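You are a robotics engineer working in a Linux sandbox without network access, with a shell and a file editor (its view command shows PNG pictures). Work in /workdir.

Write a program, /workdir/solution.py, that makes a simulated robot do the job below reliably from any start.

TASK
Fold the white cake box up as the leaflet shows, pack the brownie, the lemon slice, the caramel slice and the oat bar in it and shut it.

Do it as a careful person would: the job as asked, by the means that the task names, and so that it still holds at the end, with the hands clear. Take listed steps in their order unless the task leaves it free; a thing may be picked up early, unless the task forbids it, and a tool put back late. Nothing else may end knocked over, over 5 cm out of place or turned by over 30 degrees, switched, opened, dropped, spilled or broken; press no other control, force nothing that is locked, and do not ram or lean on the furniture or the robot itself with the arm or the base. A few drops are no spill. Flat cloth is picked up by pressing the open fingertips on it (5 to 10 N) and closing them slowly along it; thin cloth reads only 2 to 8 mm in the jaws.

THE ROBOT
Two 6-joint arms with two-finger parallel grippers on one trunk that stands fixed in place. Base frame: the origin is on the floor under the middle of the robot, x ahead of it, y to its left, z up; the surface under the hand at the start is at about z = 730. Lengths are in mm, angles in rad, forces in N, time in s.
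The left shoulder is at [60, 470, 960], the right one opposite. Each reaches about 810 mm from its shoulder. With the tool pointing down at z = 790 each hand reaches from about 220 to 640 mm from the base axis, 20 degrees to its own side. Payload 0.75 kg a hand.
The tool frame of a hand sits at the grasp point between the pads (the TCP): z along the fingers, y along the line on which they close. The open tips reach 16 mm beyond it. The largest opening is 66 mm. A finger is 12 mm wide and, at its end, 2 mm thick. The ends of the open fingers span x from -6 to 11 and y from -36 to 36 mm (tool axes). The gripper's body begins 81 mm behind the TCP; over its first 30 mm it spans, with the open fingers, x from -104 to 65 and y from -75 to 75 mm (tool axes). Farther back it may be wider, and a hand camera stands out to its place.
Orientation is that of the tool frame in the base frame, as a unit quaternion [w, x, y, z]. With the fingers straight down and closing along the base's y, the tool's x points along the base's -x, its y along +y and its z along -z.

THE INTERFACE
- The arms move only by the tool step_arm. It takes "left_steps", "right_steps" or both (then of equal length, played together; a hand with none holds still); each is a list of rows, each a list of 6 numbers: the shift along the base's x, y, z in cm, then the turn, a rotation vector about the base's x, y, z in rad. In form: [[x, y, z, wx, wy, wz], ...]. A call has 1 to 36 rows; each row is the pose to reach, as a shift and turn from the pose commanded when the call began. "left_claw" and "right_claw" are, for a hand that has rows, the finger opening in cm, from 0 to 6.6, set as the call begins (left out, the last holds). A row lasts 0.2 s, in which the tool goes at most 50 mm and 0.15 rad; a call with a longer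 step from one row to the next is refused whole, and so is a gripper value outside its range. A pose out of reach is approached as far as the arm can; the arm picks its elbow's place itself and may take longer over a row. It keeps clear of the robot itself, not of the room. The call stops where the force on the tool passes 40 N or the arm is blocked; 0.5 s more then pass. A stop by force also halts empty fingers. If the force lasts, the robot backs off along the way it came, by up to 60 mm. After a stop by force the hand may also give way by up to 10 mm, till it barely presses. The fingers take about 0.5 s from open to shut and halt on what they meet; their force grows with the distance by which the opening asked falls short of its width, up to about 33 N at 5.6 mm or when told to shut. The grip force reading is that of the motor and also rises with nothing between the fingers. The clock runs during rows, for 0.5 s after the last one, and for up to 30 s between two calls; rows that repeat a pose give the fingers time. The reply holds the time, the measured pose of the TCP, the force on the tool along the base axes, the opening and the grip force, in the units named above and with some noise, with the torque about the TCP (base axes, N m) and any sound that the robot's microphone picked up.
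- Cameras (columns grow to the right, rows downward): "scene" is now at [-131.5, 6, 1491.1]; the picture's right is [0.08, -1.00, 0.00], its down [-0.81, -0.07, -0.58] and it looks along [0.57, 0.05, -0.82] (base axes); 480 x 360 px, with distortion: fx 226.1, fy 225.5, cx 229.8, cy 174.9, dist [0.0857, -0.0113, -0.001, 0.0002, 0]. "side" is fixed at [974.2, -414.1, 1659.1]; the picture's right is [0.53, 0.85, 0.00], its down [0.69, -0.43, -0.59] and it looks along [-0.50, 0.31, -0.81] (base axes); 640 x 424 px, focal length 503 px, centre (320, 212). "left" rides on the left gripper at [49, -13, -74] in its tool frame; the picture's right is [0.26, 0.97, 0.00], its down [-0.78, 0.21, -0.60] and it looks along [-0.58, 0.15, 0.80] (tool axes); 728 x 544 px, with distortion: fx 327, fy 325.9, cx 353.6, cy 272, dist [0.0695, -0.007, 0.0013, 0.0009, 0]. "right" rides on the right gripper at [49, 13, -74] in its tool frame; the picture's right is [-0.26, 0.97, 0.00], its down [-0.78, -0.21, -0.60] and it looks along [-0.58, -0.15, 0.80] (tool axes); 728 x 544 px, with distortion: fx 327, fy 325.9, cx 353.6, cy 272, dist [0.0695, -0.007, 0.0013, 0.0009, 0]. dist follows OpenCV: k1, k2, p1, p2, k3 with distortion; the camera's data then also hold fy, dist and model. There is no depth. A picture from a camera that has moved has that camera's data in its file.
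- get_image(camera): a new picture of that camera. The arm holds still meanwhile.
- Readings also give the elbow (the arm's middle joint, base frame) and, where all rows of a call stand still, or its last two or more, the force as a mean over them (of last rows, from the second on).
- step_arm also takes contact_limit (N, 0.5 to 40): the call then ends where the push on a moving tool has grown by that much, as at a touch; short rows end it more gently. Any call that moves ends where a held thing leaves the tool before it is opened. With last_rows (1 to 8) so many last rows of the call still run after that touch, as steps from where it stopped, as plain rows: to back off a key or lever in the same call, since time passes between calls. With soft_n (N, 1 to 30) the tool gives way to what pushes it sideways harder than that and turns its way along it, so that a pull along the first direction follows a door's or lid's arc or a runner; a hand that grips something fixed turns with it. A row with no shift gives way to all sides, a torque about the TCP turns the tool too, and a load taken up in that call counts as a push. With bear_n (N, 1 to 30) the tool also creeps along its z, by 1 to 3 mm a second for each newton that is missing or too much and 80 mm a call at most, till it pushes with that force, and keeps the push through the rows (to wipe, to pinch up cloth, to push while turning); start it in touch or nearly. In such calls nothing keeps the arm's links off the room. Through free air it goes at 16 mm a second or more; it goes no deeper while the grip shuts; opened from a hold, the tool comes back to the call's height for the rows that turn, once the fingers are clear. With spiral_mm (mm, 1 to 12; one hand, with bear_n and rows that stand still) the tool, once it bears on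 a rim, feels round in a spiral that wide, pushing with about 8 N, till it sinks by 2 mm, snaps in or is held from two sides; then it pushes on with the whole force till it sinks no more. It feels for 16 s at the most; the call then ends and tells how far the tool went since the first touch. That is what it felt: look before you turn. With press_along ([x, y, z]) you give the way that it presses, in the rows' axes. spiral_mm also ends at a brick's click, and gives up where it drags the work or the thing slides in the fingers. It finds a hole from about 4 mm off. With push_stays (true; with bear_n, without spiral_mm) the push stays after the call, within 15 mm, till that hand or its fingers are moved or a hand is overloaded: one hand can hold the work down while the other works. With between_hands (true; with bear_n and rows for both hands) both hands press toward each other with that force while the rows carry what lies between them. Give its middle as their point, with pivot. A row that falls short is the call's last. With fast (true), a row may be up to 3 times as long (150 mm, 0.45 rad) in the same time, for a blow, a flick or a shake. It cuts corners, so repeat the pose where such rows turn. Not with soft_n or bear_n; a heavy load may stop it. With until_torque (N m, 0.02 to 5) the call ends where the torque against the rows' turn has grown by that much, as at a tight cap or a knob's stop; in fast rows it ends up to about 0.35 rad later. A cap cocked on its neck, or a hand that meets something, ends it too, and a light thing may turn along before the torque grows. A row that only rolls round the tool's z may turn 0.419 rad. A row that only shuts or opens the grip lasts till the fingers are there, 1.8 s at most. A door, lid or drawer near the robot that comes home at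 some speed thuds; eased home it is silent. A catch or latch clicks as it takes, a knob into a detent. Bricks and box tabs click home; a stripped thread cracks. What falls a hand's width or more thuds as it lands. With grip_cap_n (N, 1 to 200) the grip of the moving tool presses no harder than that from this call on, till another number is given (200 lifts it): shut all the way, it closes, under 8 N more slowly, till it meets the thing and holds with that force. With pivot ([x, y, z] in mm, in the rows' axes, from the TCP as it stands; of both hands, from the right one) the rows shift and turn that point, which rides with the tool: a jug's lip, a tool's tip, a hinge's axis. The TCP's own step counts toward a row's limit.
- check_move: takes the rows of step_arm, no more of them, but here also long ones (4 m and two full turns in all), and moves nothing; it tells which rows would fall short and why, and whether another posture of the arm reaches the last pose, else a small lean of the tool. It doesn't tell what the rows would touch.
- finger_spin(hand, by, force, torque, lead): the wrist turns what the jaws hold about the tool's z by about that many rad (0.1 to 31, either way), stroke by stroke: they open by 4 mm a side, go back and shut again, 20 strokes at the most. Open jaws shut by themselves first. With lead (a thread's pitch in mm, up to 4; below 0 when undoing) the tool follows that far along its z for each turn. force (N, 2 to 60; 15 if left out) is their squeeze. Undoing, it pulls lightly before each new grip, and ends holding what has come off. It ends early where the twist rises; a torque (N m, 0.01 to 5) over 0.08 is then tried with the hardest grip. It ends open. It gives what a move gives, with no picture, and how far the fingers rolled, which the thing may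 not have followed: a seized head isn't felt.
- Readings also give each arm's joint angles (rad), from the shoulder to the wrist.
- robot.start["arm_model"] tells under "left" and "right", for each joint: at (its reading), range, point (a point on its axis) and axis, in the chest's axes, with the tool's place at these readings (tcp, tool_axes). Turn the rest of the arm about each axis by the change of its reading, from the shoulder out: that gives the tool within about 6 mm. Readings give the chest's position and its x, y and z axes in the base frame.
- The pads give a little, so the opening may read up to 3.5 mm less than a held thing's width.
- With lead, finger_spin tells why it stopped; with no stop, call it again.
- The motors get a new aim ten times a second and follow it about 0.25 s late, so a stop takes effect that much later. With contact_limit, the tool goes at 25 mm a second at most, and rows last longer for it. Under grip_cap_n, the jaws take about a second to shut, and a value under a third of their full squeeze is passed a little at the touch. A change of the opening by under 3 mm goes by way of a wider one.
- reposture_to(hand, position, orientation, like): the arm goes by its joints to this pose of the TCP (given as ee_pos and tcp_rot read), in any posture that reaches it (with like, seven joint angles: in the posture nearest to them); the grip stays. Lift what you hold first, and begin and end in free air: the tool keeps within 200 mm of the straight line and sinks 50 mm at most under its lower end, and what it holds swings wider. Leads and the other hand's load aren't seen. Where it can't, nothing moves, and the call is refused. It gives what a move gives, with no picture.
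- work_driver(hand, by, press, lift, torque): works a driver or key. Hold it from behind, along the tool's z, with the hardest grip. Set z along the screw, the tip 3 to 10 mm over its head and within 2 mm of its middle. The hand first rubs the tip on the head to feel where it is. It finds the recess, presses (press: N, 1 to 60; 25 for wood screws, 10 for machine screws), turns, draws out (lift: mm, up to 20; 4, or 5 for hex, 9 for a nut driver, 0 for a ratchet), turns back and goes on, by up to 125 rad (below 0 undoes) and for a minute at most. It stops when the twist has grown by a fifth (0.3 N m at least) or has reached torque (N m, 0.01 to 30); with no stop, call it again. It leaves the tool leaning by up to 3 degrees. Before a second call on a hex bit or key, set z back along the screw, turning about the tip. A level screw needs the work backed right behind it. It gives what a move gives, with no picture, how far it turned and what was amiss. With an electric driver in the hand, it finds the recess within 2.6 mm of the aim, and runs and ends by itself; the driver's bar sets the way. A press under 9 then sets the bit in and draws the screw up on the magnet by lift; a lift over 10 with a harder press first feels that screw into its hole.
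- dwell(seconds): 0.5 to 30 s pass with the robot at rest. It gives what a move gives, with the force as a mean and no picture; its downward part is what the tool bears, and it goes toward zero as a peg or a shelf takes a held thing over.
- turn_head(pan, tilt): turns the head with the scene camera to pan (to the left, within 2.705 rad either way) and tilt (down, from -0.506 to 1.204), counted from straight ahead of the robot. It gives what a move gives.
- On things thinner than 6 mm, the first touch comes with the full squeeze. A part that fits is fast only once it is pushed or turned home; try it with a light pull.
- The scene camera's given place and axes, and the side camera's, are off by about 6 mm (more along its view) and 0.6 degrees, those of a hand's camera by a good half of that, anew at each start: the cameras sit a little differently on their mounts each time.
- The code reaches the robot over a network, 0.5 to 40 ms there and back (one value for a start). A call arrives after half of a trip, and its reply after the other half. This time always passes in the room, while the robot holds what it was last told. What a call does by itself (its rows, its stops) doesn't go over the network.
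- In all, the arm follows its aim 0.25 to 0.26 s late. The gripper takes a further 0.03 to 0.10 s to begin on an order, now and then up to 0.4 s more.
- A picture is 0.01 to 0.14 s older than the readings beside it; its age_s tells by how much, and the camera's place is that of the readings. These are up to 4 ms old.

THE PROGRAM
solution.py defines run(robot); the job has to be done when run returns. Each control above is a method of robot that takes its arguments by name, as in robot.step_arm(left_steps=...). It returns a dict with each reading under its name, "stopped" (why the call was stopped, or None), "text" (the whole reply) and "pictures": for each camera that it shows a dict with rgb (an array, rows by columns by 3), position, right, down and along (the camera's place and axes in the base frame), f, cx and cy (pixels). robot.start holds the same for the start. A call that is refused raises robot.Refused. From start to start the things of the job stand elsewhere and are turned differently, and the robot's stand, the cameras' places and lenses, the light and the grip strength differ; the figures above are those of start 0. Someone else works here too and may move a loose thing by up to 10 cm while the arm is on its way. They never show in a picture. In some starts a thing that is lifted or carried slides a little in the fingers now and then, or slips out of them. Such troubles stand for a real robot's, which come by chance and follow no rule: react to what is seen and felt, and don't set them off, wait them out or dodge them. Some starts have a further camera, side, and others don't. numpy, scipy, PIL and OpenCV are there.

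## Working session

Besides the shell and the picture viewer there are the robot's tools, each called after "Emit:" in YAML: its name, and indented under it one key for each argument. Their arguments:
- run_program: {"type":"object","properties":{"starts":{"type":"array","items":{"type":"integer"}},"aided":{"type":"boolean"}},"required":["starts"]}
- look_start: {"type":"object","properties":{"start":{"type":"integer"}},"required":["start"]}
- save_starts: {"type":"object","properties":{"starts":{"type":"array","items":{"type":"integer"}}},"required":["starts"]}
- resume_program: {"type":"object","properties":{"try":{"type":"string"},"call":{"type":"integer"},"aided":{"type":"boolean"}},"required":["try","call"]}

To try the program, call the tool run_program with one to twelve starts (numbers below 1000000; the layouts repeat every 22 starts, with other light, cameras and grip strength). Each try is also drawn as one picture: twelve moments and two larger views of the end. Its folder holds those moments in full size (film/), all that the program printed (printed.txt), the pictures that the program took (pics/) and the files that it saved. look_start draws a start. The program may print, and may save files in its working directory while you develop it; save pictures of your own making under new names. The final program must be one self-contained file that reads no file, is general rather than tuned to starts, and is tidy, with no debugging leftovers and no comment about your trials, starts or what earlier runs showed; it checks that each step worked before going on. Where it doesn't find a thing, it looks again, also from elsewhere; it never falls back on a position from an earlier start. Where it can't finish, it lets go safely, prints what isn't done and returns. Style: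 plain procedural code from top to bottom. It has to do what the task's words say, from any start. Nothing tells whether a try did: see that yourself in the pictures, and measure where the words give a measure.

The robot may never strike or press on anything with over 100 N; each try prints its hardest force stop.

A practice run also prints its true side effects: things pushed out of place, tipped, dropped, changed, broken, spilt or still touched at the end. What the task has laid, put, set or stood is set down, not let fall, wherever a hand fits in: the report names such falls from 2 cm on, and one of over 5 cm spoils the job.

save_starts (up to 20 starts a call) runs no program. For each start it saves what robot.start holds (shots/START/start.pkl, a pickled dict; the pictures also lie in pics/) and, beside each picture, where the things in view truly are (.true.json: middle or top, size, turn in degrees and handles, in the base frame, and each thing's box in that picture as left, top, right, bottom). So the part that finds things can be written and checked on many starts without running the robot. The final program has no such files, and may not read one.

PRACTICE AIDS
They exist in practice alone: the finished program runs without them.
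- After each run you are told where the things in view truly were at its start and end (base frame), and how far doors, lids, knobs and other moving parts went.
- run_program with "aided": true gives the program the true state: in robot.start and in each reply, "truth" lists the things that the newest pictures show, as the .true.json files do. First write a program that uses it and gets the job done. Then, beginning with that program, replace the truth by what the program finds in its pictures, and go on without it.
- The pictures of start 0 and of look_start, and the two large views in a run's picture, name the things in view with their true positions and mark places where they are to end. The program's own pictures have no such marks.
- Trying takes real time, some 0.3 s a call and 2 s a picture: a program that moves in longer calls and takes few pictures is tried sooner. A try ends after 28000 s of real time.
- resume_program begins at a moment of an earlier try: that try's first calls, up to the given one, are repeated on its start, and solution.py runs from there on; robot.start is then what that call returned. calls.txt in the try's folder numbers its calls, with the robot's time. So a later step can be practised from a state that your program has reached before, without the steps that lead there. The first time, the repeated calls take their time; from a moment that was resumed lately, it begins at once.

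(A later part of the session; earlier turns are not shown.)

```bash
cd /workdir && cat src/c_cal.py src/d_cake.py
```

```text
# ---------------------------------------------------------------- calibration

# The corners of the tray and how far ahead the table is free.
ROOM = {}
JOINT_SPREAD = vec(0.02, 0.02, 0.02, 0.05, 0.05, 0.05)
MOUNT_SPREAD = vec(4, 4, 4, 0.006, 0.006, 0.006)

# The outline of the open fingers' ends as a hand's camera sees it, in the tool's axes.
FINGER_EDGES = np.array([[(-10.5, 33, -30), (-5.1, 33, 0)], [(-5.1, 33, 0), (4.9, 33, 0)],
                         [(4.9, 34, 0), (10, 39.4, -20)]])
FINGER_EDGES = np.r_[FINGER_EDGES, FINGER_EDGES[:, ::-1] * vec(1, -1, 1)]


def finger_pixels(view, mount, onward=0.0):
    shares = vec(0.3, 0.5, 0.7)[:, None, None] + onward
    points = (FINGER_EDGES[:, 0] * (1 - shares) + FINGER_EDGES[:, 1] * shares).reshape(-1, 3)
    return project(nudged(dict(view, position=view["seat"][0], axes=view["seat"][1]), mount), points)


def finger_outline(views):
    """The pixels of the fingers' outline in the mean of a hand's views, and the weighted way across it at each."""
    mean = np.mean([view["rgb"][..., 0] for view in views], axis=0)
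    state = np.zeros(6)
    for reach in (40, 25, 15, 8, 4):
        pixels = finger_pixels(views[0], state * MOUNT_SPREAD)
        along = finger_pixels(views[0], state * MOUNT_SPREAD, 0.01) - pixels
        across = along[:, ::-1] * vec(1, -1) / np.linalg.norm(along, axis=1, keepdims=True)
        steps = np.arange(-reach, reach, 0.1)
        light = sample(mean, pixels[:, None] + across[:, None] * steps[:, None])
        off = steps[15 + np.argmax(light[:, 30:] - light[:, :-30], axis=1), None]
        pixels, across = pixels + across * off, across / np.sqrt(1 + (3 * off / reach) ** 2)
        state = settle(lambda values: np.r_[values, np.sum(
            (finger_pixels(views[0], values * MOUNT_SPREAD) - pixels) * across, axis=1)], state, 2)[0]
    return views[0], pixels, across


def sighting(view, reaches):
    """The view with its camera's pose in the box's frame, as the flat blank shows it; None if it doesn't."""
    position, axes = camera_pose(view, ARM[view["camera"]]["offset"], ARM[view["camera"]]["mount"])
    seen = dict(view, position=position, axes=axes)
    seen = nudged(seen, fit_edges([seen], BOX, BOX * 0, CAMERA_PLAY * reaches[0] * 0.6, reaches, ALL_PANELS)[2][0])
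    shown, due = support([seen], BOX, ALL_PANELS)
    if shown < max(0.72 * due, 60):
        return None
    turn = rot_z(-BOX[0])
    return dict(view, in_box=(turn @ (seen["position"] - vec(*BOX[-2:], 0)), turn @ seen["axes"]))


def solve_errors(sightings, fingers):
    """Sets the errors of the joints and camera mounts and the box's pose so that they explain the sightings.

    Gives by how much each sighting still misses, as a multiple of what is usual.
    """
    spread = np.r_[JOINT_SPREAD, MOUNT_SPREAD, JOINT_SPREAD, MOUNT_SPREAD, 0.02, 15, 15]

    def misses(state):
        values = state * spread
        errors = dict(zip(HANDS, values[:24].reshape(2, 2, 6)))
        turn, origin = rot_z(BOX[0] + values[24]), vec(*(BOX[-2:] + values[25:]), 0)
        rows = []
        for seen in sightings:
            position, axes = camera_pose(seen, *errors[seen["camera"]])
            rows.append(np.r_[position - origin - turn @ seen["in_box"][0],
                              rotvec(axes @ (turn @ seen["in_box"][1]).T)] / (1.5 * CAMERA_PLAY))
        for view, pixels, across in fingers:
            rows.extend(np.sum((finger_pixels(view, errors[view["camera"]][1]) - pixels) * across, axis=1).reshape(-1, 6))
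        return np.array(rows)

    state, weights = np.zeros(len(spread)), 1
    for _ in range(5):
        state = settle(lambda values: np.r_[values, (weights * misses(values)).ravel()], state)[0]
        squares = np.mean(misses(state) ** 2, axis=1)
        weights = 1 / np.sqrt(1 + squares[:, None] / 4)
    values = state * spread
    for hand, (offset, mount) in zip(HANDS, values[:24].reshape(2, 2, 6)):
        ARM[hand]["offset"], ARM[hand]["mount"] = offset, mount
    BOX[[0, -2, -1]] += values[24:]
    return np.sqrt(squares[:len(sightings)])


def viewpoints(hand, count):
    """Safe poses, as unlike each other as can be, from which a hand's camera sees the blank."""
    target = vec(*BOX[-2:], TABLE) + rot_z(BOX[0]) @ vec(0, 100 * SIGN[hand] - 30, 0)
    target[0] = max(target[0], 340)
    bearing = np.arctan2(*(target - SHOULDER[hand])[1::-1]) / DEG
    poses, joints = [parked(hand)], [inverse(hand, *parked(hand))]
    for swing, lean, roll, distance in itertools.product((-60, -30, 0, 30, 60), (0, 20, 35, 50),
                                                         range(-120, 121, 30), (180, 240, 300)):
        tool = tool_frame(bearing + swing, lean, roll)
        sight = tool @ vec(-0.5, 0, 0.87)
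        point = target - sight * distance - tool @ vec(45, 0, -90)
        corners, q = point + HAND_CORNERS @ tool.T, inverse(hand, point, tool)
        if (sight[2] < -0.6 and 250 < stretch(hand, point, tool) < 570 and 0.5 < q[4] < 2.0 and abs(q[5]) < 2.3
                and np.all(corners > (200, -520, TABLE + 80)) and np.all(corners[:, 0] < ROOM["depth"] - 30)):
            poses.append((point, tool))
            joints.append(q)
    joints = np.array(joints) * vec(3, 3, 3, 1.5, 1.5, 1)
    apart = np.linalg.norm(joints[:, None] - joints, axis=2)
    chosen, tour = [0], [0]
    for _ in range(count):
        chosen.append(apart[chosen[1:] or chosen].min(axis=0).argmax())
    while set(chosen) - set(tour):
        tour.append(min(set(chosen) - set(tour), key=lambda index: apart[tour[-1], index]))
    return [poses[index] for index in tour[1:]]


def survey(robot):
    """Finds the blank, the tray and the free table with the scene camera; gives the view."""
    for pan, tilt in ((0.05, 0.9), (0.3, 0.8), (-0.25, 1.0)):
        read(robot.turn_head(pan=pan, tilt=tilt))
        view = take(robot, "scene")
        box = find_box(view, np.r_[BOX[:-2], 400, -100], np.arange(-90, 91, 5) * DEG)
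        tray = find_tray(view)
        if box is not None and tray is not None:
            BOX[:] = box
            ROOM.update(tray=tray, depth=free_depth(view, box, tray))
            return view
    raise GiveUp("the blank or the tray of cakes is not to be seen")


def calibrate(robot):
    """Measures the errors of the arms and cameras against the flat blank."""
    for _ in range(3):
        survey(robot)
        before, views, fingers = BOX.copy(), [], []
        for hand in HANDS:
            for pose in viewpoints(hand, 10):
                travel(robot, {hand: pose}, claws={hand: 66})
                views.append(take(robot, hand))
            travel(robot, {hand: parked(hand)})
            fingers.append(finger_outline([view for view in views if view["camera"] == hand]))
        scene = survey(robot)
        if np.linalg.norm(BOX[-2:] - before[-2:]) > 4 or abs(BOX[0] - before[0]) > DEG:
            continue
        for reaches in ((36, 26, 16, 10, 6, 4, 3), (12, 7, 4, 3)):
            sightings = [seen for seen in (sighting(view, reaches) for view in views) if seen]
            misses = solve_errors(sightings, fingers)
        good = [seen["camera"] for seen, miss in zip(sightings, misses) if miss < 2.5]
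        for hand in HANDS:
            ARM[hand]["aim"] = pose_of(hand)
        if min(good.count(hand) for hand in HANDS) >= 5:
            change = fit_edges([scene], BOX, BOX * 0, 2 * MOUNT_SPREAD, (10, 6, 3, 2), ALL_PANELS)[2][0]
            SCENE_ERROR[:] += change
            survey(robot)
            return
    raise GiveUp("the hands' cameras don't agree on where the blank lies")


# ---------------------------------------------------------------- seeing the cakes

# Each cake's length, width and height, and its colours from matt to glossy. A colour is the
# logarithm of red, of green over red and of blue over red, less those of the table's wood.
CAKES = {"brownie": (vec(52, 42, 24), [(-1.5, 0.12, 0.46), (-0.95, 0.07, 0.38), (-0.9, 0.14, 0.48)]),
         "lemon slice": (vec(64, 38, 21), [(0.3, 0.07, -0.65), (0.3, 0.09, -0.3)]),
         "caramel slice": (vec(64, 38, 22), [(-0.5, -0.15, 0.02), (-0.45, -0.03, 0.2)]),
         "oat bar": (vec(75, 38, 22), [(0.07, -0.16, -0.4), (0.2, -0.11, -0.17)])}
OTHER_COLOURS = [(0, 0, 0), (-0.4, -0.02, -0.05), (0.1, 0.11, 0.3), (0.25, 0.22, 0.56), (-0.4, 0.24, 0.62)]
CAKE_FLOOR = TABLE + 3.5


def cake_edges(view, size, poses):
    """How plainly the picture shows the top and foot edges of a cake of this size at each pose (x, y, turn)."""
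    outs = np.repeat([EX, EY, -EX, -EY], 7, axis=0)
    rim = (outs + np.cross(outs, EZ) * np.tile(np.linspace(-0.8, 0.8, 7), 4)[:, None]) * size / 2
    turns = Rotation.from_rotvec(-poses[:, 2:] * EZ).as_matrix()
    feet, outs = rim @ turns + np.c_[poses[:, :2], np.full(len(poses), CAKE_FLOOR)][:, None], outs @ turns
    sight = view["position"] - feet
    step = outs * (0.7 + np.linalg.norm(sight, axis=2, keepdims=True) / view["focal"][0])
    plain = []
    for points in (feet + EZ * size[2], feet):
        inside, outside = (np.log(4 + np.array([sample(view["rgb"][..., c], pixels) for c in range(3)]))
                           for pixels in (project(view, points - step), project(view, points + step)))
        plain.append(np.tanh(np.linalg.norm(inside - outside, axis=0) / 0.5))
    facing = 0.5 * (np.sum(sight * outs, axis=2) > 0)
    return np.sum(plain[0] + facing * plain[1], axis=1) / np.sum(1 + facing, axis=1)


def find_cake(view, name, near, radius, enough):
    """A cake's x, y and turn, sought by its colour and shape within radius of near; None if it doesn't show."""
    size, colours = CAKES[name]
    span = np.arange(-radius - 60, radius + 61, 2.0)
    cells, top = np.dstack(np.meshgrid(span, span, 0, indexing="ij")), vec(*near[:2], CAKE_FLOOR + size[2])
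    pixels = project(view, cells + top)
    rgb = np.dstack([sample(view["rgb"][..., c], pixels, view["wood"][c]) for c in range(3)])
    colour = np.log((cv2.medianBlur(rgb, 3) + 3) / view["wood"])
    colour[..., 1:] -= colour[..., :1]
    known = np.vstack([colours, OTHER_COLOURS] + [other[1] for other in CAKES.values()])
    unlike = np.linalg.norm((colour[:, :, None] - known) / vec(0.3, 0.06, 0.14), axis=3)
    like = np.float32(unlike.argmin(axis=2) < len(colours))
    patch, sight = cells[abs(span) < 61][:, abs(span) < 61], view["position"] - top
    found = []
    for turn in np.arange(0, 180, 7.5) * DEG:
        layers = [(abs((patch - sight * depth / (sight[2] + depth)) @ rot_z(turn)) - size / 2)[..., :2].max(axis=2)
                  for depth in np.linspace(0, size[2], 3)]
        body, ring = layers[0] < 0, abs(np.min(layers, axis=0) - 6) < 4
        scores = cv2.filter2D(like, -1, body / body.sum() - ring / ring.sum()) * (np.linalg.norm(cells, axis=2) <= radius)
        found.append((scores.max(), *(near[:2] + cells.reshape(-1, 3)[scores.argmax(), :2]), turn))
    score, *pose = max(found)
    if score < enough:
        return None
    for step in (1.0, 0.3):
        poses = pose + np.array(list(itertools.product(range(-3, 4), repeat=3))) * vec(1, 1, 2 * DEG) * step
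        pose = poses[cake_edges(view, size, poses).argmax()]
    return pose
```

```bash
cd /workdir && cat src/e_work.py src/f_fold.py
```

```text
# ---------------------------------------------------------------- working at the box

def angle(name):
    """A panel's angle as last seen, in degrees."""
    return BOX[INDEX[name]] / DEG


def pointing(along, across):
    """The tool frame whose fingers point along one direction and close along the other."""
    z = unit(along)
    y = unit(across - z * (across @ z))
    return np.column_stack([np.cross(y, z), y, z])


def slanted(toward_x, toward_y, across):
    """Fingers that slant from straight down by these degrees toward x and y."""
    return pointing(vec(np.tan(toward_x * DEG), np.tan(toward_y * DEG), -1), across)


def at(point, tool, push=(0, 0, 0), finger=0.0):
    """The pose that brings the fingertips to a point of the box's frame and pushes there.

    With finger, it is the one fingertip that far along the tool's y that does so.
    """
    turn = rot_z(BOX[0])
    lever, push = turn @ tool @ EY * finger, turn @ push
    return vec(*BOX[-2:], TABLE) + turn @ point - lever, turn @ tool, np.r_[push, np.cross(lever, push) / 1000]


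def headroom():
    """A height at which the fingertips pass over the box."""
    return max(placed(panel_frames(BOX), EDGE_OWNER, EDGE_POINT)[:, 2].max() - TABLE + 25, 60)


def aside():
    """Where the left hand waits while the right one works alone."""
    return at((0, 350, 140), slanted(0, -15, EY))


def hold(robot, hand, point, tool, force):
    """Holds the box down with a hand's shut fingers, unless they do so there already."""
    pose, aim = at(point, tool, -force * EZ), ARM[hand]["aim"]
    if len(aim) < 3 or aim[2][2] > -force / 2 or np.linalg.norm(aim[0] - pose[0]) > 12:
        travel(robot, {hand: at(point + 9 * EZ, tool)}, headroom() + 20, {hand: 0})
        move(robot, {hand: [at(point, tool), pose]}, 4)


def rise(robot, height, hands=HANDS):
    move(robot, {hand: [ARM[hand]["aim"][:2], raised(ARM[hand]["aim"], height)] for hand in hands})


def let_go(robot):
    """Opens jaws that have something between them, draws both hands up out of the work and parks them."""
    claws = {hand: 66 for hand in HANDS if ARM[hand]["width"] > 1}
    for hand in HANDS * 2:
        point, tool = pose_of(hand)
        try:
            move(robot, {hand: [ARM[hand]["aim"][:2]] * 2}, claws=claws, grip_cap_n=200)
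            if np.linalg.norm(point - parked(hand)[0]) > 40:
                move(robot, {hand: [(point - 40 * tool[:, 2], tool)]}, 15)
                travel(robot, {hand: parked(hand)}, headroom() + 40)
        except (Stopped, robot.Refused):
            continue
    reset_arms(robot)


def attempt(robot, action, *arguments):
    """Does an action; if the robot stops it on the way, the hands let go. Tells whether it went undisturbed."""
    try:
        action(robot, *arguments)
        if not any(ARM[hand]["unsure"] for hand in HANDS):
            return True
    except (Stopped, robot.Refused):
        pass
    let_go(robot)
    return False


def believe(views, guess, moved):
    """Takes over the box's state from the views, if they show the box and the moved panels well."""
    box, doubt, seen = track(views, guess, moved)
    shown, due = support(seen, box, ALL_PANELS)
    if (shown < max(0.6 * due, 20) or max(doubt[-2:]) > 1.5
            or any(np.dot(support(seen, box, family([name])), (1, -0.4)) < -2 for name in moved)):
        return False
    BOX[:] = box
    return True


def look_round(robot, moved):
    """Finds the box anew: first with the scene camera, then from three sides with the hands."""
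    height = 270 if "lid" in moved or "back" in moved else max(headroom() + 20, 130)
    for _ in range(2):
        travel(robot, {hand: parked(hand) for hand in HANDS}, height)
        views = [take(robot, "scene")]
        guess = find_box(views[0], BOX, BOX[0] + np.arange(-45, 46, 5) * DEG)
        if guess is not None:
            BOX[:] = guess
        for hand, point, tool in (("right", (0, -250), slanted(0, 10, -EX)), ("right", (0, -90), slanted(0, 5, -EX)),
                                  ("left", (-50, 160), slanted(5, -20, EX))):
            travel(robot, {hand: at((*point, height), tool)}, claws={hand: 66})
            views.append(take(robot, hand))
            travel(robot, {hand: raised(parked(hand), height)})
        if believe(views, BOX, moved):
            return
    raise GiveUp("the box can't be made out")


def look(robot, hand, pose, moved):
    """Looks at the box from a pose, and from elsewhere if that doesn't show it well."""
    travel(robot, {hand: pose}, pose[0][2] - TABLE, {hand: 66})
    if not believe([take(robot, hand)], BOX, moved):
        look_round(robot, moved)


def lies_at(place, within):
    return np.linalg.norm(BOX[-2:] - place[:2]) < within and abs(BOX[0] - place[2]) < within / 200


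def pressing(hand, spot, height, push=(0, 0, 0)):
    """A pose for shut fingers on or over a spot of the blank, leaning as far as the arm's reach asks."""
    point = at((*spot, height), DOWN)[0]
    away = (point - SHOULDER[hand])[:2]
    lean = np.arcsin(np.clip((np.linalg.norm(away) - 520) / 216, 0.1, 0.68)) / DEG
    return point, tool_frame(np.arctan2(*away[::-1]) / DEG, lean, 80 * SIGN[hand]), np.r_[push, 0, 0, 0]


def drag_blank(robot, place):
    """Slides the flat blank with the fingertips of both hands, first away from the tray and the leaflet."""
    spots = {hand: (np.clip(330 - at((0, y, 0), DOWN)[0][0], -30, 50), y) for hand, y in zip(HANDS, (120, -170))}
    travel(robot, {hand: pressing(hand, spots[hand], 12) for hand in HANDS}, 90, {hand: 0 for hand in HANDS})
    move(robot, {hand: [pressing(hand, spots[hand], 2), pressing(hand, spots[hand], 2, -8 * EZ)] for hand in HANDS}, 5)
    start = BOX[[-2, -1, 0]]
    corner = np.r_[np.minimum(start, place)[:2], (start[2] + place[2]) / 2]
    ways = {hand: [ARM[hand]["aim"]] for hand in HANDS}
    for stage in (corner, place):
        BOX[[-2, -1, 0]] = stage
        for hand in HANDS:
            onward = pressing(hand, spots[hand], 2)[0] - ways[hand][-1][0]
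            if np.linalg.norm(onward) > 3:
                ways[hand].append(pressing(hand, spots[hand], 2, 3.5 * unit(onward) - 8 * EZ))
    move(robot, {hand: ways[hand] + ways[hand][-1:] * (5 - len(ways[hand])) for hand in HANDS}, 8)
    move(robot, {hand: [pressing(hand, spots[hand], height) for height in (2, 70)] for hand in HANDS}, 12)


def carry_box(robot, place):
    """Slides the box by its far wall."""
    def grip(height):
        return at((101.6, -35, height), slanted(0, 18, -EX))

    travel(robot, {"right": grip(70), "left": aside()}, headroom(), {"right": 44})
    move(robot, {"right": [grip(28)]}, 12)
    move(robot, {"right": [grip(28)] * 5}, claws={"right": 0}, grip_cap_n=20)
    BOX[[-2, -1, 0]] = place
    move(robot, {"right": [grip(28)] * 2}, 8)
    move(robot, {"right": [grip(28)] * 3 + [grip(70)]}, 15, {"right": 30}, grip_cap_n=200)


def bring_box(robot, place, within):
    """Brings the box to a place (x, y, turn), unless it is that near to it already."""
    for _ in range(5):
        if lies_at(place, within):
            return
        attempt(robot, carry_box if angle("far wall") > 70 else drag_blank, place)
        look(robot, "right", at((0, -90, headroom() + 20), slanted(0, 0, -EX)), {})
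        within += 2
    raise GiveUp("the box can't be slid to where the hands can work on it")


# ---------------------------------------------------------------- folding

def hinge(name, station):
    """A point so far along a panel's crease, the way and length that the flat panel leads off, and how to turn the jaws."""
    crease, out = PANELS[INDEX[name]][2:4]
    across, along = (-EX, EY) if out[0] else (EY, EX)
    crease, out = vec(*crease, 0) + along * station, vec(*out, 0)
    steps = np.arange(0, 60, 0.25)
    return crease, out, steps[PLAN[blank_cell(crease + np.outer(steps, out))] == INDEX[name]].max(), across


def prise(robot, name, station):
    """Lifts the edge of a panel off the table with the right hand.

    One fingertip pins the card at the crease, the other closes on the panel's edge,
    and the hand tips over the first one.
    """
    def pose(lean, opening, force=0, height=0, inward=0, leverage=1):
        point, tool, push = at(crease + (BOARD + height) * EZ - 2 * out, pointing(out * np.tan(lean * DEG) - EZ, across),
                               -force * EZ - inward * out, -(out @ across) * opening / 2)
        return point, tool, push * vec(1, 1, 1, leverage, leverage, leverage)

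    crease, out, length, across = hinge(name, station)
    span = length * np.cos(angle(name) * DEG) + 1
    level, wide = -2.6 / span / DEG, span + 9
    force = np.interp(stretch("right", *pose(0, span)[:2]), (270, 420), (17, 22))
    travel(robot, {"right": pose(level, wide, 0, 8)}, 60, {"right": wide})
    move(robot, {"right": [pose(level, wide), pose(level, wide, 10, leverage=0), pose(level, wide, force, leverage=0.4)]}, 3)
    move(robot, {"right": [pose(level, span, force, 0, 3, 0.4)] * 3}, 4, {"right": span - 12}, grip_cap_n=14)
    move(robot, {"right": [pose(lean, span, np.interp(lean, (20, 40), (force, 10)), 0, 3)
                           for lean in range(0, 41, 4)]}, 8)
    robot.dwell(seconds=2)
    move(robot, {"right": [pose(40, span, 0, 2)]}, claws={"right": span + 2})
    move(robot, {"right": [pose(40, 66, 0, 5), pose(level, 66, 0, 30)]}, 30, {"right": 66}, grip_cap_n=200)


def sweep(robot, hand, name, station, slant, end, force, bias=(0, 0, 0)):
    """Folds a lifted panel over to the angle end with the inside of a finger and holds it there to set."""
    def pose(fold, gap=0, load=1):
        along, face = (out * np.cos(a * DEG) + EZ * np.sin(a * DEG) for a in (fold, fold + 90))
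        point = crease + BOARD / 2 * (EZ - face) + length * along - 11 * (EZ if fold < 90 else along) + gap * out
        tool = pointing(out * np.tan(np.interp(fold, (40, 90), (-10, 0)) * DEG) + EY * np.tan(slant * DEG) - EZ, across)
        push = (face * np.interp(fold, (start, min(start + 20, end - 13), end - 12, end), (0, 5, 5, force))
                - along * np.interp(fold, (35, 60), (5, 0)) + bias)
        return at(np.maximum(point, (-np.inf, -np.inf, 3)), tool, load * push, (out @ across) * 33)

    crease, out, length, across = hinge(name, station)
    start = min(angle(name), 80)
    beside = pose(start, 6, 0)
    travel(robot, {hand: (beside[0] + 30 * EZ, beside[1])}, claws={hand: 66})
    move(robot, {hand: [beside] + [pose(fold) for fold in np.r_[start, np.linspace(start, end, 28)]]}, 8)
    robot.dwell(seconds=10)
    clear = pose(min(90, end - 20), 10, 0)
    move(robot, {hand: [pose(fold, 0, 0) for fold in (150, 130, 110, 90) if fold < end] + [clear, raised(clear, 75)]}, 15)


def fold_panel(robot, name, place, holder, stations, wanted, end):
    """Folds a wall, a wing or the flap up until it stays at the wanted angle or beyond.

    The left hand holds the box as holder says. The stations are where along the crease the
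    right hand lifts the edge and where it folds the panel over.
    """
    crease, out, _, across = hinge(name, stations[0])
    moved = {name: (0, 130), **{panel[0]: (-45, 5) for panel in PANELS if panel[1] == name}}
    force = {"far wall": 12, "flap": 5}.get(name, 7)
    for _ in range(12):
        look(robot, "right", at(crease + 10 * out + 75 * EZ, slanted(0, 0, across)), moved)
        if angle(name) >= wanted:
            return
        if not lies_at(place, 25):
            bring_box(robot, place, 12)
        elif not attempt(robot, hold, "left", *holder):
            look_round(robot, moved)
        elif angle(name) < 14:
            attempt(robot, prise, name, stations[0])
        elif attempt(robot, sweep, "right", name, stations[1], 20 * (name == "far wall"), end, force):
            end, force, wanted = end + 1, min(force + 4, 15), wanted - 1
    raise GiveUp("the " + name + " is not folded up")


def push_ear(robot, side, pusher, start, end):
    """Folds the ear on a hand's side from the angle start to end and holds it there, while the other hand holds the wall."""
    def pose(hand, outward, onward, height=30):
        lean = 48 if (hand, side) == ("left", "far") else 45
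        return at((SIDES[side] * (101.6 + outward), SIGN[hand] * (83 + onward), height),
                  slanted(0, -SIGN[hand] * lean, SIGN[hand] * EX))

    holder, grip = ("left", -20) if pusher == "right" else ("right", -55)
    outside, opening = np.clip(16 - start, 24, 38), 3 + 37 * np.tan((180 - end) * DEG)
    travel(robot, {holder: pose(holder, 0, grip, 80), pusher: pose(pusher, outside, 28, 80)}, 100, {holder: 50, pusher: 0})
    move(robot, {holder: [pose(holder, 0, grip, 25)]}, 12)
    move(robot, {holder: [pose(holder, 0, grip, 25)] * 3}, claws={holder: 0}, grip_cap_n=200)
    move(robot, {pusher: [pose(pusher, outside, 28), pose(pusher, -20, 28), pose(pusher, -32, 15)]}, 8)
    move(robot, {pusher: [pose(pusher, -20, 15)] + [pose(pusher, -7, onward) for onward in (15, 0, -10, -20, -33)]},
         15, {pusher: 52})
    move(robot, {pusher: [pose(pusher, BOARD / 2 - opening / 2, -33)] * 2}, 15, {pusher: opening})
    robot.dwell(seconds=10)
    move(robot, {pusher: [pose(pusher, -12, onward) for onward in (-33, -20, -10, 0, 10)] + [pose(pusher, -12, 22, 80)]},
         8, {pusher: 52})
    move(robot, {holder: [pose(holder, 0, grip, 25)] * 2 + [pose(holder, 0, grip, 80)]}, 15, {holder: 40})


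def fold_ear(robot, side, pusher, place):
    ear = side + (" front ear" if pusher == "left" else " back ear")
    for end in (148, 150, 152, 154):
        bring_box(robot, place, 12)
        attempt(robot, push_ear, side, pusher, angle(ear), end)
        travel(robot, {"left": aside()})
        look(robot, "right", at((SIDES[side] * 65, -75, 95), slanted(0, 0, -EX)), {side + " wall": (70, 110), ear: (-45, 120)})
        if angle(ear) > 72:
            return
    raise GiveUp("the " + ear + " is not folded in")


def hold_base(robot):
    hold(robot, "right", vec(20, -40, BOARD), tool_frame(70, 35, -90), 13)


def crease_front(robot):
    """Takes the end of the front wall in the left hand, creases it upright and then lifts the wall by it."""
    def pose(wall, slope, push=0, back=0, way=0):
        ray, along, off = (vec(0, np.cos(a * DEG), np.sin(a * DEG)) for a in (wall, slope, way))
        return at(vec(-55, 86.6, BOARD / 2) + 58 * ray + 22 * along + back * off, pointing(-along, EY), push * EZ)

    lies = angle("front") + angle("top") + angle("inner")
    start = max(angle("front"), 5), np.clip(lies, 50, 92)
    hold_base(robot)
    travel(robot, {"left": pose(*start, 0, 35, lies)}, 70, {"left": 60})
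    move(robot, {"left": [pose(*start)]}, 6)
    move(robot, {"left": [pose(*start)] * 5}, claws={"left": 0}, grip_cap_n=200)
    for first, last in (((*start, -5), (0, 92, -5)), ((0, 92, 4), (48, 92, 4))):
        move(robot, {"left": [pose(*stage) for stage in np.linspace(first, last, 12)]})
        robot.dwell(seconds=10)
    move(robot, {"left": [pose(27, 78)]}, 4)
    move(robot, {"left": [pose(27, 78)] * 3 + [pose(27, 78, 0, 55, 80)]}, 10, {"left": 66})


def roll_front(robot):
    """Stands the front wall up with one left finger; then the other strokes its end down over the ears."""
    def pose(y, z, slant, sideways=0, opening=66, force=0):
        return at((-56, y, z), slanted(sideways, -slant, EY), -force * EZ, opening / 2)

    start = angle("front") * DEG
    y, z = 97 + 58 * np.cos(start), max(58 * np.sin(start) - 9, 3)
    overhang = max(52 * np.cos(start + (angle("top") + angle("inner")) * DEG), 0)
    travel(robot, {"left": pose(y + overhang, z + 30, 47)}, headroom(), {"left": 66})
    move(robot, {"left": [pose(y, z, 47), pose(y - 18, z, 47)] + [
        pose(88 + 48 * np.cos(fold), 48 * np.sin(fold), 45) for fold in np.linspace(np.arctan2(z, y - 106), np.pi / 2, 10)]}, 8)
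    move(robot, {"left": [pose(88, 48, slant) for slant in (50, 55, 60, 65, 70)]})
    move(robot, {"left": [pose(88, 48, 70, 0, 34)] * 2}, claws={"left": 34})
    move(robot, {"left": [pose(88, 47, 45, 0, 34), pose(88, 38, 25, 15, 34), pose(88, 28, 3, 20, 34)]}, 3)
    move(robot, {"left": [pose(88, 28, 3, 20, 20)]}, 10, {"left": 20})
    move(robot, {"left": [pose(88, 15, 3, 20, 20, 6)]}, 3)


def lock_front(robot):
    """Doubles the front wall over and pinches it with the left hand; the right presses its tabs into the slots."""
    def press(height, force=0):
        return at((84, 82, height), tool_frame(130, 12, 0), -force * EZ)

    pinch = at((-56, 83.2, 15), slanted(20, 0, EY), -5 * EZ)
    hold_base(robot)
    roll_front(robot)
    move(robot, {"left": [pinch] * 5}, claws={"left": 0}, grip_cap_n=200)
    travel(robot, {"right": press(66)}, 80, {"right": 14})
    move(robot, {"right": [press(56, force) for force in (0, 10, 10, 18, 18)]}, 3)
    move(robot, {"left": [pinch] * 5}, claws={"left": 0}, grip_cap_n=5)
    for force in range(22, 41, 3):
        move(robot, {"right": [press(55, force)] * 4})
        st()
        if force > 27 and ARM["right"]["force"][2] > 32 or ARM["right"]["force"][2] > 35:
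            break
    move(robot, {"left": [pinch] * 8}, claws={"left": 66}, grip_cap_n=200)
    move(robot, {"left": [at(point, slanted(20, 0, EY)) for point in ((-56, 83, 15), (-76, 83, 70), (-100, 130, 110))]}, 15)
    rise(robot, 100, ["right"])


def fold_front(robot, place):
    """Raises the front wall and rolls it over until both tabs have clicked into their slots."""
    moved = {"front": (0, 96), "top": (0, 96), "inner": (0, 130)}
    SOUNDS.clear()
    for _ in range(16):
        if angle("front") + angle("top") + angle("inner") < 12:
            bring_box(robot, place, 15)
            travel(robot, {"left": aside()})
            attempt(robot, prise, "inner", -15)
            look(robot, "right", at((-40, 150, 90), slanted(0, 14, EY)), {"inner": (0, 40)})
            continue
        if angle("front") < 12 or angle("top") + angle("inner") < 35:
            bring_box(robot, np.maximum(place, (0, -160, 0)), 15)
            attempt(robot, crease_front)
        else:
            bring_box(robot, vec(365, -138, 3 * DEG), 18)
            attempt(robot, lock_front)
        if " ".join(SOUNDS).count("click") >= 2:
            BOX[family(["front"])] = vec(89.5, 80, 99) * DEG
            LOCKED.extend(family(["top"]))
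            moved = {"front": (40, 90)}
        travel(robot, {"right": at((60, -150, 100), slanted(0, 25, EY))}, 100)
        look(robot, "left", at((-60, 135, 125), slanted(0, -18, EY)), moved)
        if LOCKED and angle("front") > 80:
            BOX[INDEX["front"]] = 89.5 * DEG
            LOCKED.append(INDEX["front"])
            return
    raise GiveUp("the front wall's tabs are not locked")


def raise_lid(robot):
    """Pinches both wings square, and raises the back wall and the lid by the near one."""
    def pose(x, fold, height=0):
        along, face = (vec(0, -np.cos(a * DEG), np.sin(a * DEG)) for a in (fold, fold + 90))
        return at(vec(x, -86.5, BOARD / 2) + 150 * along + (22 + height) * face, slanted(0, 25 - 0.65 * fold, -EX))

    start = max(angle("back"), 0)
    hold_front(robot)
    for x in (96.5, -96.5):
        move(robot, {"right": [raised(ARM["right"]["aim"], headroom()), pose(x, start, 50), pose(x, start)]},
             claws={"right": 40})
        move(robot, {"right": [pose(x, start)] * 8}, claws={"right": 0}, grip_cap_n=14)
        if x < 0:
            move(robot, {"right": [pose(x, fold) for fold in np.linspace(start, 85, 18)]})
            robot.dwell(seconds=10)
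        move(robot, {"right": [ARM["right"]["aim"]] * 3}, claws={"right": 30}, grip_cap_n=200)
    rise(robot, 250, ["right"])


def hold_front(robot):
    hold(robot, "left", vec(0, 84, 54), tool_frame(-90, 50, 90), 16)


def fold_lid(robot, place):
    """Folds the lid's wings and flap in and raises the back wall."""
    holder = vec(-20, -55, BOARD), tool_frame(-70, 38, 90), 18
    bring_box(robot, place, 10)
    for side in SIDES:
        fold_panel(robot, side + " wing", place, holder, (-235, -205), 91, 157)
    fold_panel(robot, "flap", place, holder, (0, 0), 52, 100)
    for _ in range(3):
        attempt(robot, raise_lid)
        look(robot, "right", at((-40, -190, 250), slanted(0, 0, EY)), {"back": (0, 90)})
        if angle("back") > 14:
            return
    raise GiveUp("the back wall is not raised")
```

```bash
cd /workdir && cat src/g_pack.py src/h_run.py dev/dbg.py dev/x4.py dev/sub.py
```

```text
# ---------------------------------------------------------------- packing

# Where each cake goes in the box, and how far the hand has to lean to reach there.
CAKE_PLACES = {"lemon slice": (-46, -40, 22), "brownie": (22, -44, 32), "caramel slice": (-46, 30, 10), "oat bar": (22, 24, 18)}


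def choose_grasp(name, pose, others):
    """The left hand's tool frame for a cake, its lean along the cake and the width that it grips."""
    size, point = CAKES[name][0], vec(*pose[:2], CAKE_FLOOR + 6)
    choices = []
    for quarter, lean, tilt in itertools.product(range(4), range(CAKE_PLACES[name][2], 35, 2), range(-16, 17, 2)):
        width = size[1 - quarter % 2]
        tool = rot_z(pose[2] + quarter * np.pi / 2) @ rot(EX * tilt * DEG) @ tool_frame(0, lean, 0)
        q = inverse("left", point, tool)
        if width < 56 and 0.3 < q[4] < 2.1 and abs(q[5]) < 2.8:
            tips = point + np.outer((1, -1), tool[:, 1]) * width / 2
            room = min([(abs((tips - vec(*other[:2], 0)) @ rot_z(other[2])) - CAKES[key][0] / 2)[:, :2].max(axis=1).min()
                        for key, other in others.items()] + [16])
            cost = (3 * max(stretch("left", point, tool) - 578, 0) + abs(tilt) + 0.5 * lean + 6 * (quarter % 2)
                    + 3 * abs(q[5] + 0.5) - 2 * room + max(250 - (point - 150 * tool[:, 2])[0], 0))
            choices.append((cost, tool, lean, width, room))
    return min(choices, key=lambda choice: choice[0])[1:]


def view_from_above(robot, spot, height):
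    """A steep view of a spot of the table from the left hand's camera."""
    away = vec(*spot[:2], 0) - SHOULDER["left"] * vec(1, 1, 0)
    point = vec(*spot[:2], TABLE + height) - unit(away) * max(np.linalg.norm(away) - 530, 15)
    travel(robot, {"left": (point, tool_frame(np.arctan2(away[1], away[0]) / DEG, 0, 0))}, 110, {"left": 66})
    return take(robot, "left")


def seek_cake(robot, name):
    """Finds a cake outside the box, and those that lie next to it."""
    middle = ROOM["tray"].mean(axis=0)
    spot = ROOM.get(name, middle)
    for radius, height in ((190, 130), (190, 180), (320, 130), (320, 200), (0, 150)):
        view = view_from_above(robot, spot, height)
        pose = find_cake(view, name, spot, 110, 0.75)
        if pose is not None:
            others = {other: find_cake(view, other, pose, 90, 0.6) for other in CAKES if other != name}
            return pose, {other: seen for other, seen in others.items() if seen is not None}
        travel(robot, {"left": parked("left")})
        spot = find_cake(take(robot, "scene"), name, middle, radius, 0.4)
        spot = middle if spot is None else spot
    raise GiveUp("the " + name + " is not to be seen")


def move_cake(robot, name, pose, others):
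    """Picks a cake up with the left hand and sets it down at its place in the box."""
    for back in (75, 32):
        tool, lean, width, room = choose_grasp(name, pose, others)
        point = vec(*pose[:2], CAKE_FLOOR + 11) + 6 * tool[:, 2] + EZ * abs(tool[2, 1]) * 15
        travel(robot, {"left": (point + back * EZ, tool)}, back + 10, {"left": 66})
        pose = find_cake(take(robot, "left"), name, pose, 12, 0.7) if back > 50 else pose
        if pose is None:
            return
        ROOM[name] = pose
    if find_cake(take(robot, "left"), name, pose, 4, 0.5) is None:
        return
    move(robot, {"left": [(point + 30 * EZ, tool)] * 2 + [(point, tool)] * 2}, 8, {"left": min(66, width + max(room, 8))})
    move(robot, {"left": [(point, tool)] * 7}, claws={"left": 0}, grip_cap_n=8)
    move(robot, {"left": [(point + 36 * EZ, tool)]}, 8)
    if abs(ARM["left"]["width"] - width) > 7:
        raise Stopped("the cake is not in the fingers")
    x, y, _ = CAKE_PLACES[name]
    over = tool_frame(-90, lean, 0)
    goal = at(vec(x, y, BOARD + 11.5) + 6 * over[:, 2] + EZ * abs(tool[2, 1]) * 15, over)
    travel(robot, {"left": raised(goal, 78)}, 78)
    move(robot, {"left": [goal] * 2}, 8)
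    move(robot, {"left": [goal] * 3}, claws={"left": min(66, width + 10)})
    move(robot, {"left": [raised(goal, 90)]}, 12, grip_cap_n=200)


def is_packed(view, name):
    """Whether the view shows a cake on the box's floor, clear of where the wings and the flap come down."""
    pose = find_cake(view, name, BOX[-2:], 90, 0.55)
    if pose is None:
        return False
    middle = vec(*(pose[:2] - BOX[-2:]), 0) @ rot_z(BOX[0])
    half = abs(rot_z(pose[2] - BOX[0])) @ CAKES[name][0] / 2
    return abs(middle[0]) + half[0] < 92 and middle[1] + half[1] < 71 and middle[1] - half[1] > -83


def view_inside(robot):
    travel(robot, {"left": at((-20, 75, 130), slanted(0, -6, EX))}, claws={"left": 66})
    return take(robot, "left")


def pack(robot, place):
    """Packs the cakes, the nearest first, until a look into the box shows all four."""
    travel(robot, {hand: parked(hand) for hand in HANDS}, 130)
    scene = take(robot, "scene")
    for name in CAKES:
        pose = find_cake(scene, name, ROOM["tray"].mean(axis=0), 190, 0.4)
        ROOM[name] = ROOM["tray"].mean(axis=0) if pose is None else pose
    for _ in range(14):
        view = view_inside(robot)
        if not believe([view], BOX, {}):
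            look_round(robot, {})
            view = view_inside(robot)
        missing = [name for name in CAKES if not is_packed(view, name)]
        if not missing:
            return
        name = min(missing, key=lambda key: np.linalg.norm(ROOM[key][:2] - SHOULDER["left"][:2]))
        attempt(robot, move_cake, name, *seek_cake(robot, name))
    raise GiveUp("not packed: " + ", ".join(missing))


# ---------------------------------------------------------------- shutting

def lower_lid(robot):
    """Swings the lid over with the right hand, tucks its flap in with the left and presses it home."""
    def ray(fold):
        return vec(0, -np.cos(fold * DEG), np.sin(fold * DEG))

    def behind(back, lid, gap, reach=110, push=(0, 0, 0)):
        point = vec(0, -86.5, BOARD / 2) + 51.1 * ray(back) + reach * ray(back + lid) + (BOARD / 2 + gap) * ray(back + lid - 90)
        return at(point, slanted(0, np.interp(back + lid, (20, 50, 120, 160), (65, 70, 60, 35)), -EX), push)

    def before(y, z, force=0):
        return at((0, y, z), tool_frame(-90, 65, 90), -force * EY)

    def tuck(lid, flap, reach, force=0):
        point = vec(0, -86.5, 52.5) + 163.7 * ray(90 + lid) + reach * ray(90 + lid + flap) + BOARD / 2 * ray(lid + flap)
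        return before(*point[1:], force)

    back, lid = angle("back"), min(angle("lid"), 50)
    hold_front(robot)
    travel(robot, {"right": behind(back, lid, 30, 180)}, headroom(), {"right": 66})
    move(robot, {"right": [behind(back, lid, 30, 145)]}, 8)
    move(robot, {"right": [behind(fold, lid, np.interp(fold, (20, 50), (12, 4)), np.interp(lid, (0, 35), (145, 110)))
                           for fold in np.linspace(back, 90, 12)]}, 15)
    move(robot, {"right": [behind(90, fold, 1, np.interp(fold, (0, 35), (145, 110))) for fold in np.linspace(lid, 50, 10)]}, 8)
    move(robot, {"left": [at((0, y, z), tool_frame(-90, 50, 90)) for y, z in ((84, 54), (84, 58), (135, 70))]}, 15)
    move(robot, {"right": [behind(90, fold, 1, push=-EZ) for fold in np.linspace(50, 70, 6)]}, 8)
    move(robot, {"left": [tuck(70, 35, 45), tuck(70, 50, 30), tuck(70, 70, 30, 1), tuck(70, 90, 30, 4), tuck(70, 108, 30, 6)],
                 "right": [behind(90, 70, 1, push=-EZ)] * 3 + [behind(90, 70, 1, push=(0, 3, -3))]}, 4)
    move(robot, {"right": [behind(90, 82, 2, push=(0, 3, -6))], "left": [tuck(82, 103, 17, 7)]}, 4)
    move(robot, {"left": [before(90, 62), before(140, 66)]}, 8)
    move(robot, {"right": [behind(90, 90, 3, push=-7 * EZ)] * 2}, 2)
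    robot.dwell(seconds=10)
    move(robot, {"right": [behind(90, 90, 3), behind(90, 90, 80, 30), behind(90, 90, 150, -50)], "left": [before(140, 120)]}, 8)


def shut(robot):
    """Shuts the lid, and sees that it stays shut with the hands clear."""
    for _ in range(4):
        attempt(robot, lower_lid)
        robot.dwell(seconds=10)
        look_round(robot, {"back": (10, 100), "lid": (0, 100)})
        if angle("back") > 80 and angle("back") + angle("lid") > 176:
            return
    raise GiveUp("the lid is not shut")


def run(robot):
    read(robot.start)
    seat_cameras(robot.start)
    try:
        reset_arms(robot)
        calibrate(robot)
        tray_edge = ROOM["tray"][:, 1].min()
        for_walls = vec(np.clip(ROOM["depth"] - 190, 380, 405), np.clip(tray_edge - 220, -175, -150), 0)
        for_front = vec(352, for_walls[1], 4 * DEG)
        for_lid = vec(380, np.clip(tray_edge - 108, -60, -45), 0)
        bring_box(robot, for_walls, 9)
        for side in SIDES:
            fold_panel(robot, side + " wall", for_walls, (vec(0, 100, BOARD), tool_frame(-70, 40, 0), 18), (-70, -55), 86, 150)
        rise(robot, 90)
        for side, place in (("near", vec(400, for_walls[1], 0)), ("far", for_front)):
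            fold_ear(robot, side, "right", place)
            fold_ear(robot, side, "left", place)
        fold_front(robot, for_front)
        fold_lid(robot, for_lid)
        pack(robot, for_lid)
        shut(robot)
        print("The box is folded, packed and shut.")
    except (GiveUp, Stopped, robot.Refused) as trouble:
        let_go(robot)
        print("Not finished:", trouble)
import pickle,time
np.set_printoptions(precision=1,suppress=True,linewidth=200)
LOG=[];TR={};ALLT={};REC=[];NC=[0];WATCH=['']
def log(*a):
    LOG.append(f'{NC[0]}: '+' '.join(str(x) for x in a)); open('log.txt','w').write('\n'.join(LOG)+'\n')
TN={'front':'front wall','top':'wall top','inner':'inner wall','back':'back wall','lid':'lid','flap':'lid flap'}
for a,b in(('near','right'),('far','left')): TN.update({a+' wall':b+' side',a+' front ear':b+' front ear',a+' back ear':b+' back ear',a+' wing':b+' lid wing'})
SHORT='th F T I B L Fl Sn Efn Ebn Wn Sf Eff Ebf Wf x y'.split()
def true_box(T):
    b=np.full(len(BOX),np.nan)
    for k,n in TN.items():
        if 'white cake box '+n in T: b[INDEX[k]]=T['white cake box '+n]['now']*DEG
    t=T.get('white cake box')
    if t: b[0]=wrap((t['yaw']+180)*DEG);b[-2:]=t['centre'][:2]
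    return b
def state(): return dict(ARM={h:dict(ARM[h]) for h in HANDS},BOX=BOX.copy(),SCENE_ERROR=SCENE_ERROR.copy(),ROOM=dict(ROOM),LOCKED=list(LOCKED))
class Spy:
    def __init__(s,r): s.r=r;s.start=r.start;s.Refused=r.Refused
    def __getattr__(s,n):
        def f(**k):
            NC[0]+=1
            try: r=getattr(s.r,n)(**k)
            except s.Refused as e: log('REFUSED',n,str(e)[:200]);raise
            if r.get('stopped'): log('STOP',r['stopped'][:150])
            for l in r['text'].splitlines():
                if 'heard' in l or 'reach' in l: log(l[:200])
            if n=='get_image':
                TR.clear();TR.update({t['name']:t for t in r.get('truth',[])})
                ALLT.update(TR)
                REC.append(dict(state(),n=NC[0],cam=k['camera'],truth=dict(TR),pic={a:b for a,b in r['pictures'][k['camera']].items() if a!='rgb'}));pickle.dump(REC,open('rec.pkl','wb'))
            if WATCH[0] and n=='step_arm':
                t={t['name']:t for t in s.r.get_image(camera='side' if 'side' in s.start['pictures'] else 'scene')['truth']};NC[0]+=1
                log('   ',' '.join(f'{a}{x:.0f}' for a,x in zip(SHORT,true_box(t)/np.r_[np.full(15,DEG),1,1]) if a in WATCH[0].split() and x==x),*[f"{h[0]}:w{r[h+'_width']:.0f}" for h in HANDS if h+'_steps' in k])
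            return r
        return f
def fmt(b,ref=None):
    v=np.r_[b[:-2]/DEG,b[-2:]]
    if ref is None: return ' '.join(f'{k}={x:.0f}' for k,x in zip(SHORT,v) if abs(x)>1.5 and abs(x-90)>1.5)
    return ' '.join(f'{k}{x:+.0f}' for k,x in zip(SHORT,v-np.r_[ref[:-2]/DEG,ref[-2:]]) if abs(x)>2.5)
_believe=believe
def believe(views,guess,moved):
    t=time.time();REC[-1].update(moved=moved,nv=len(views),guess=guess.copy());pickle.dump(REC,open('rec.pkl','wb'))
    ok=_believe(views,guess,moved);T={}
    for r in REC[-len(views):]: T.update(r['truth'])
    tb=true_box(T);log('  see' if ok else '  UNSEEN',fmt(BOX),'| err',fmt(BOX,tb))
    if CHEAT and T:
        bad=abs(tb-BOX)>np.r_[np.full(len(PANELS),6*DEG),7,7];BOX[bad]=tb[bad];return True
    return ok
def loc(p): return (p-vec(*BOX[-2:],TABLE))@rot_z(BOX[0])
def st(): log('      ',loc(pose_of('left')[0]),ARM['left']['force'],loc(pose_of('right')[0]),ARM['right']['force'])
CHEAT=1
_attempt=attempt
def attempt(robot,action,*a):
    log(action.__name__,*[x for x in a if isinstance(x,(str,list))]);pickle.dump(state(),open(f'st{NC[0]}.pkl','wb'))
    return _attempt(robot,action,*a)
_run=run
def print(*a): log(*a)
def run(robot): _run(Spy(robot))
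def exp(robot):
    LOCKED[:]=[1,2,3];BOX[1:4]=vec(89.5,80,99)*DEG
    p=vec(380,-45,0)
    fold_lid(robot,p);pack(robot,p);shut(robot)
def sub(f,*pairs):
    import glob
    f=glob.glob('/workdir/src/'+f+'_*')[0] if len(f)==1 else f
    s=open(f).read()
    for a,b in zip(pairs[::2],pairs[1::2]):
        assert a in s,(f,a)
        s=s.replace(a,b)
    open(f,'w').write(s)
def fn(f,name,new):
    """replaces a top-level function"""
    import glob,re
    f=glob.glob('/workdir/src/'+f+'_*')[0]
    s=open(f).read();m=re.search(r'^def '+name+r'\(.*?(?=^\S|\Z)',s[:],re.S|re.M) 
    i=s.index('def '+name+'(');m=re.search(r'\n\n\n|\n*\Z',s[i:]);j=i+m.start()
    open(f,'w').write(s[:i]+new.strip('\n')+s[j:] if new.strip() else s[:i]+s[j:].lstrip('\n'))
```

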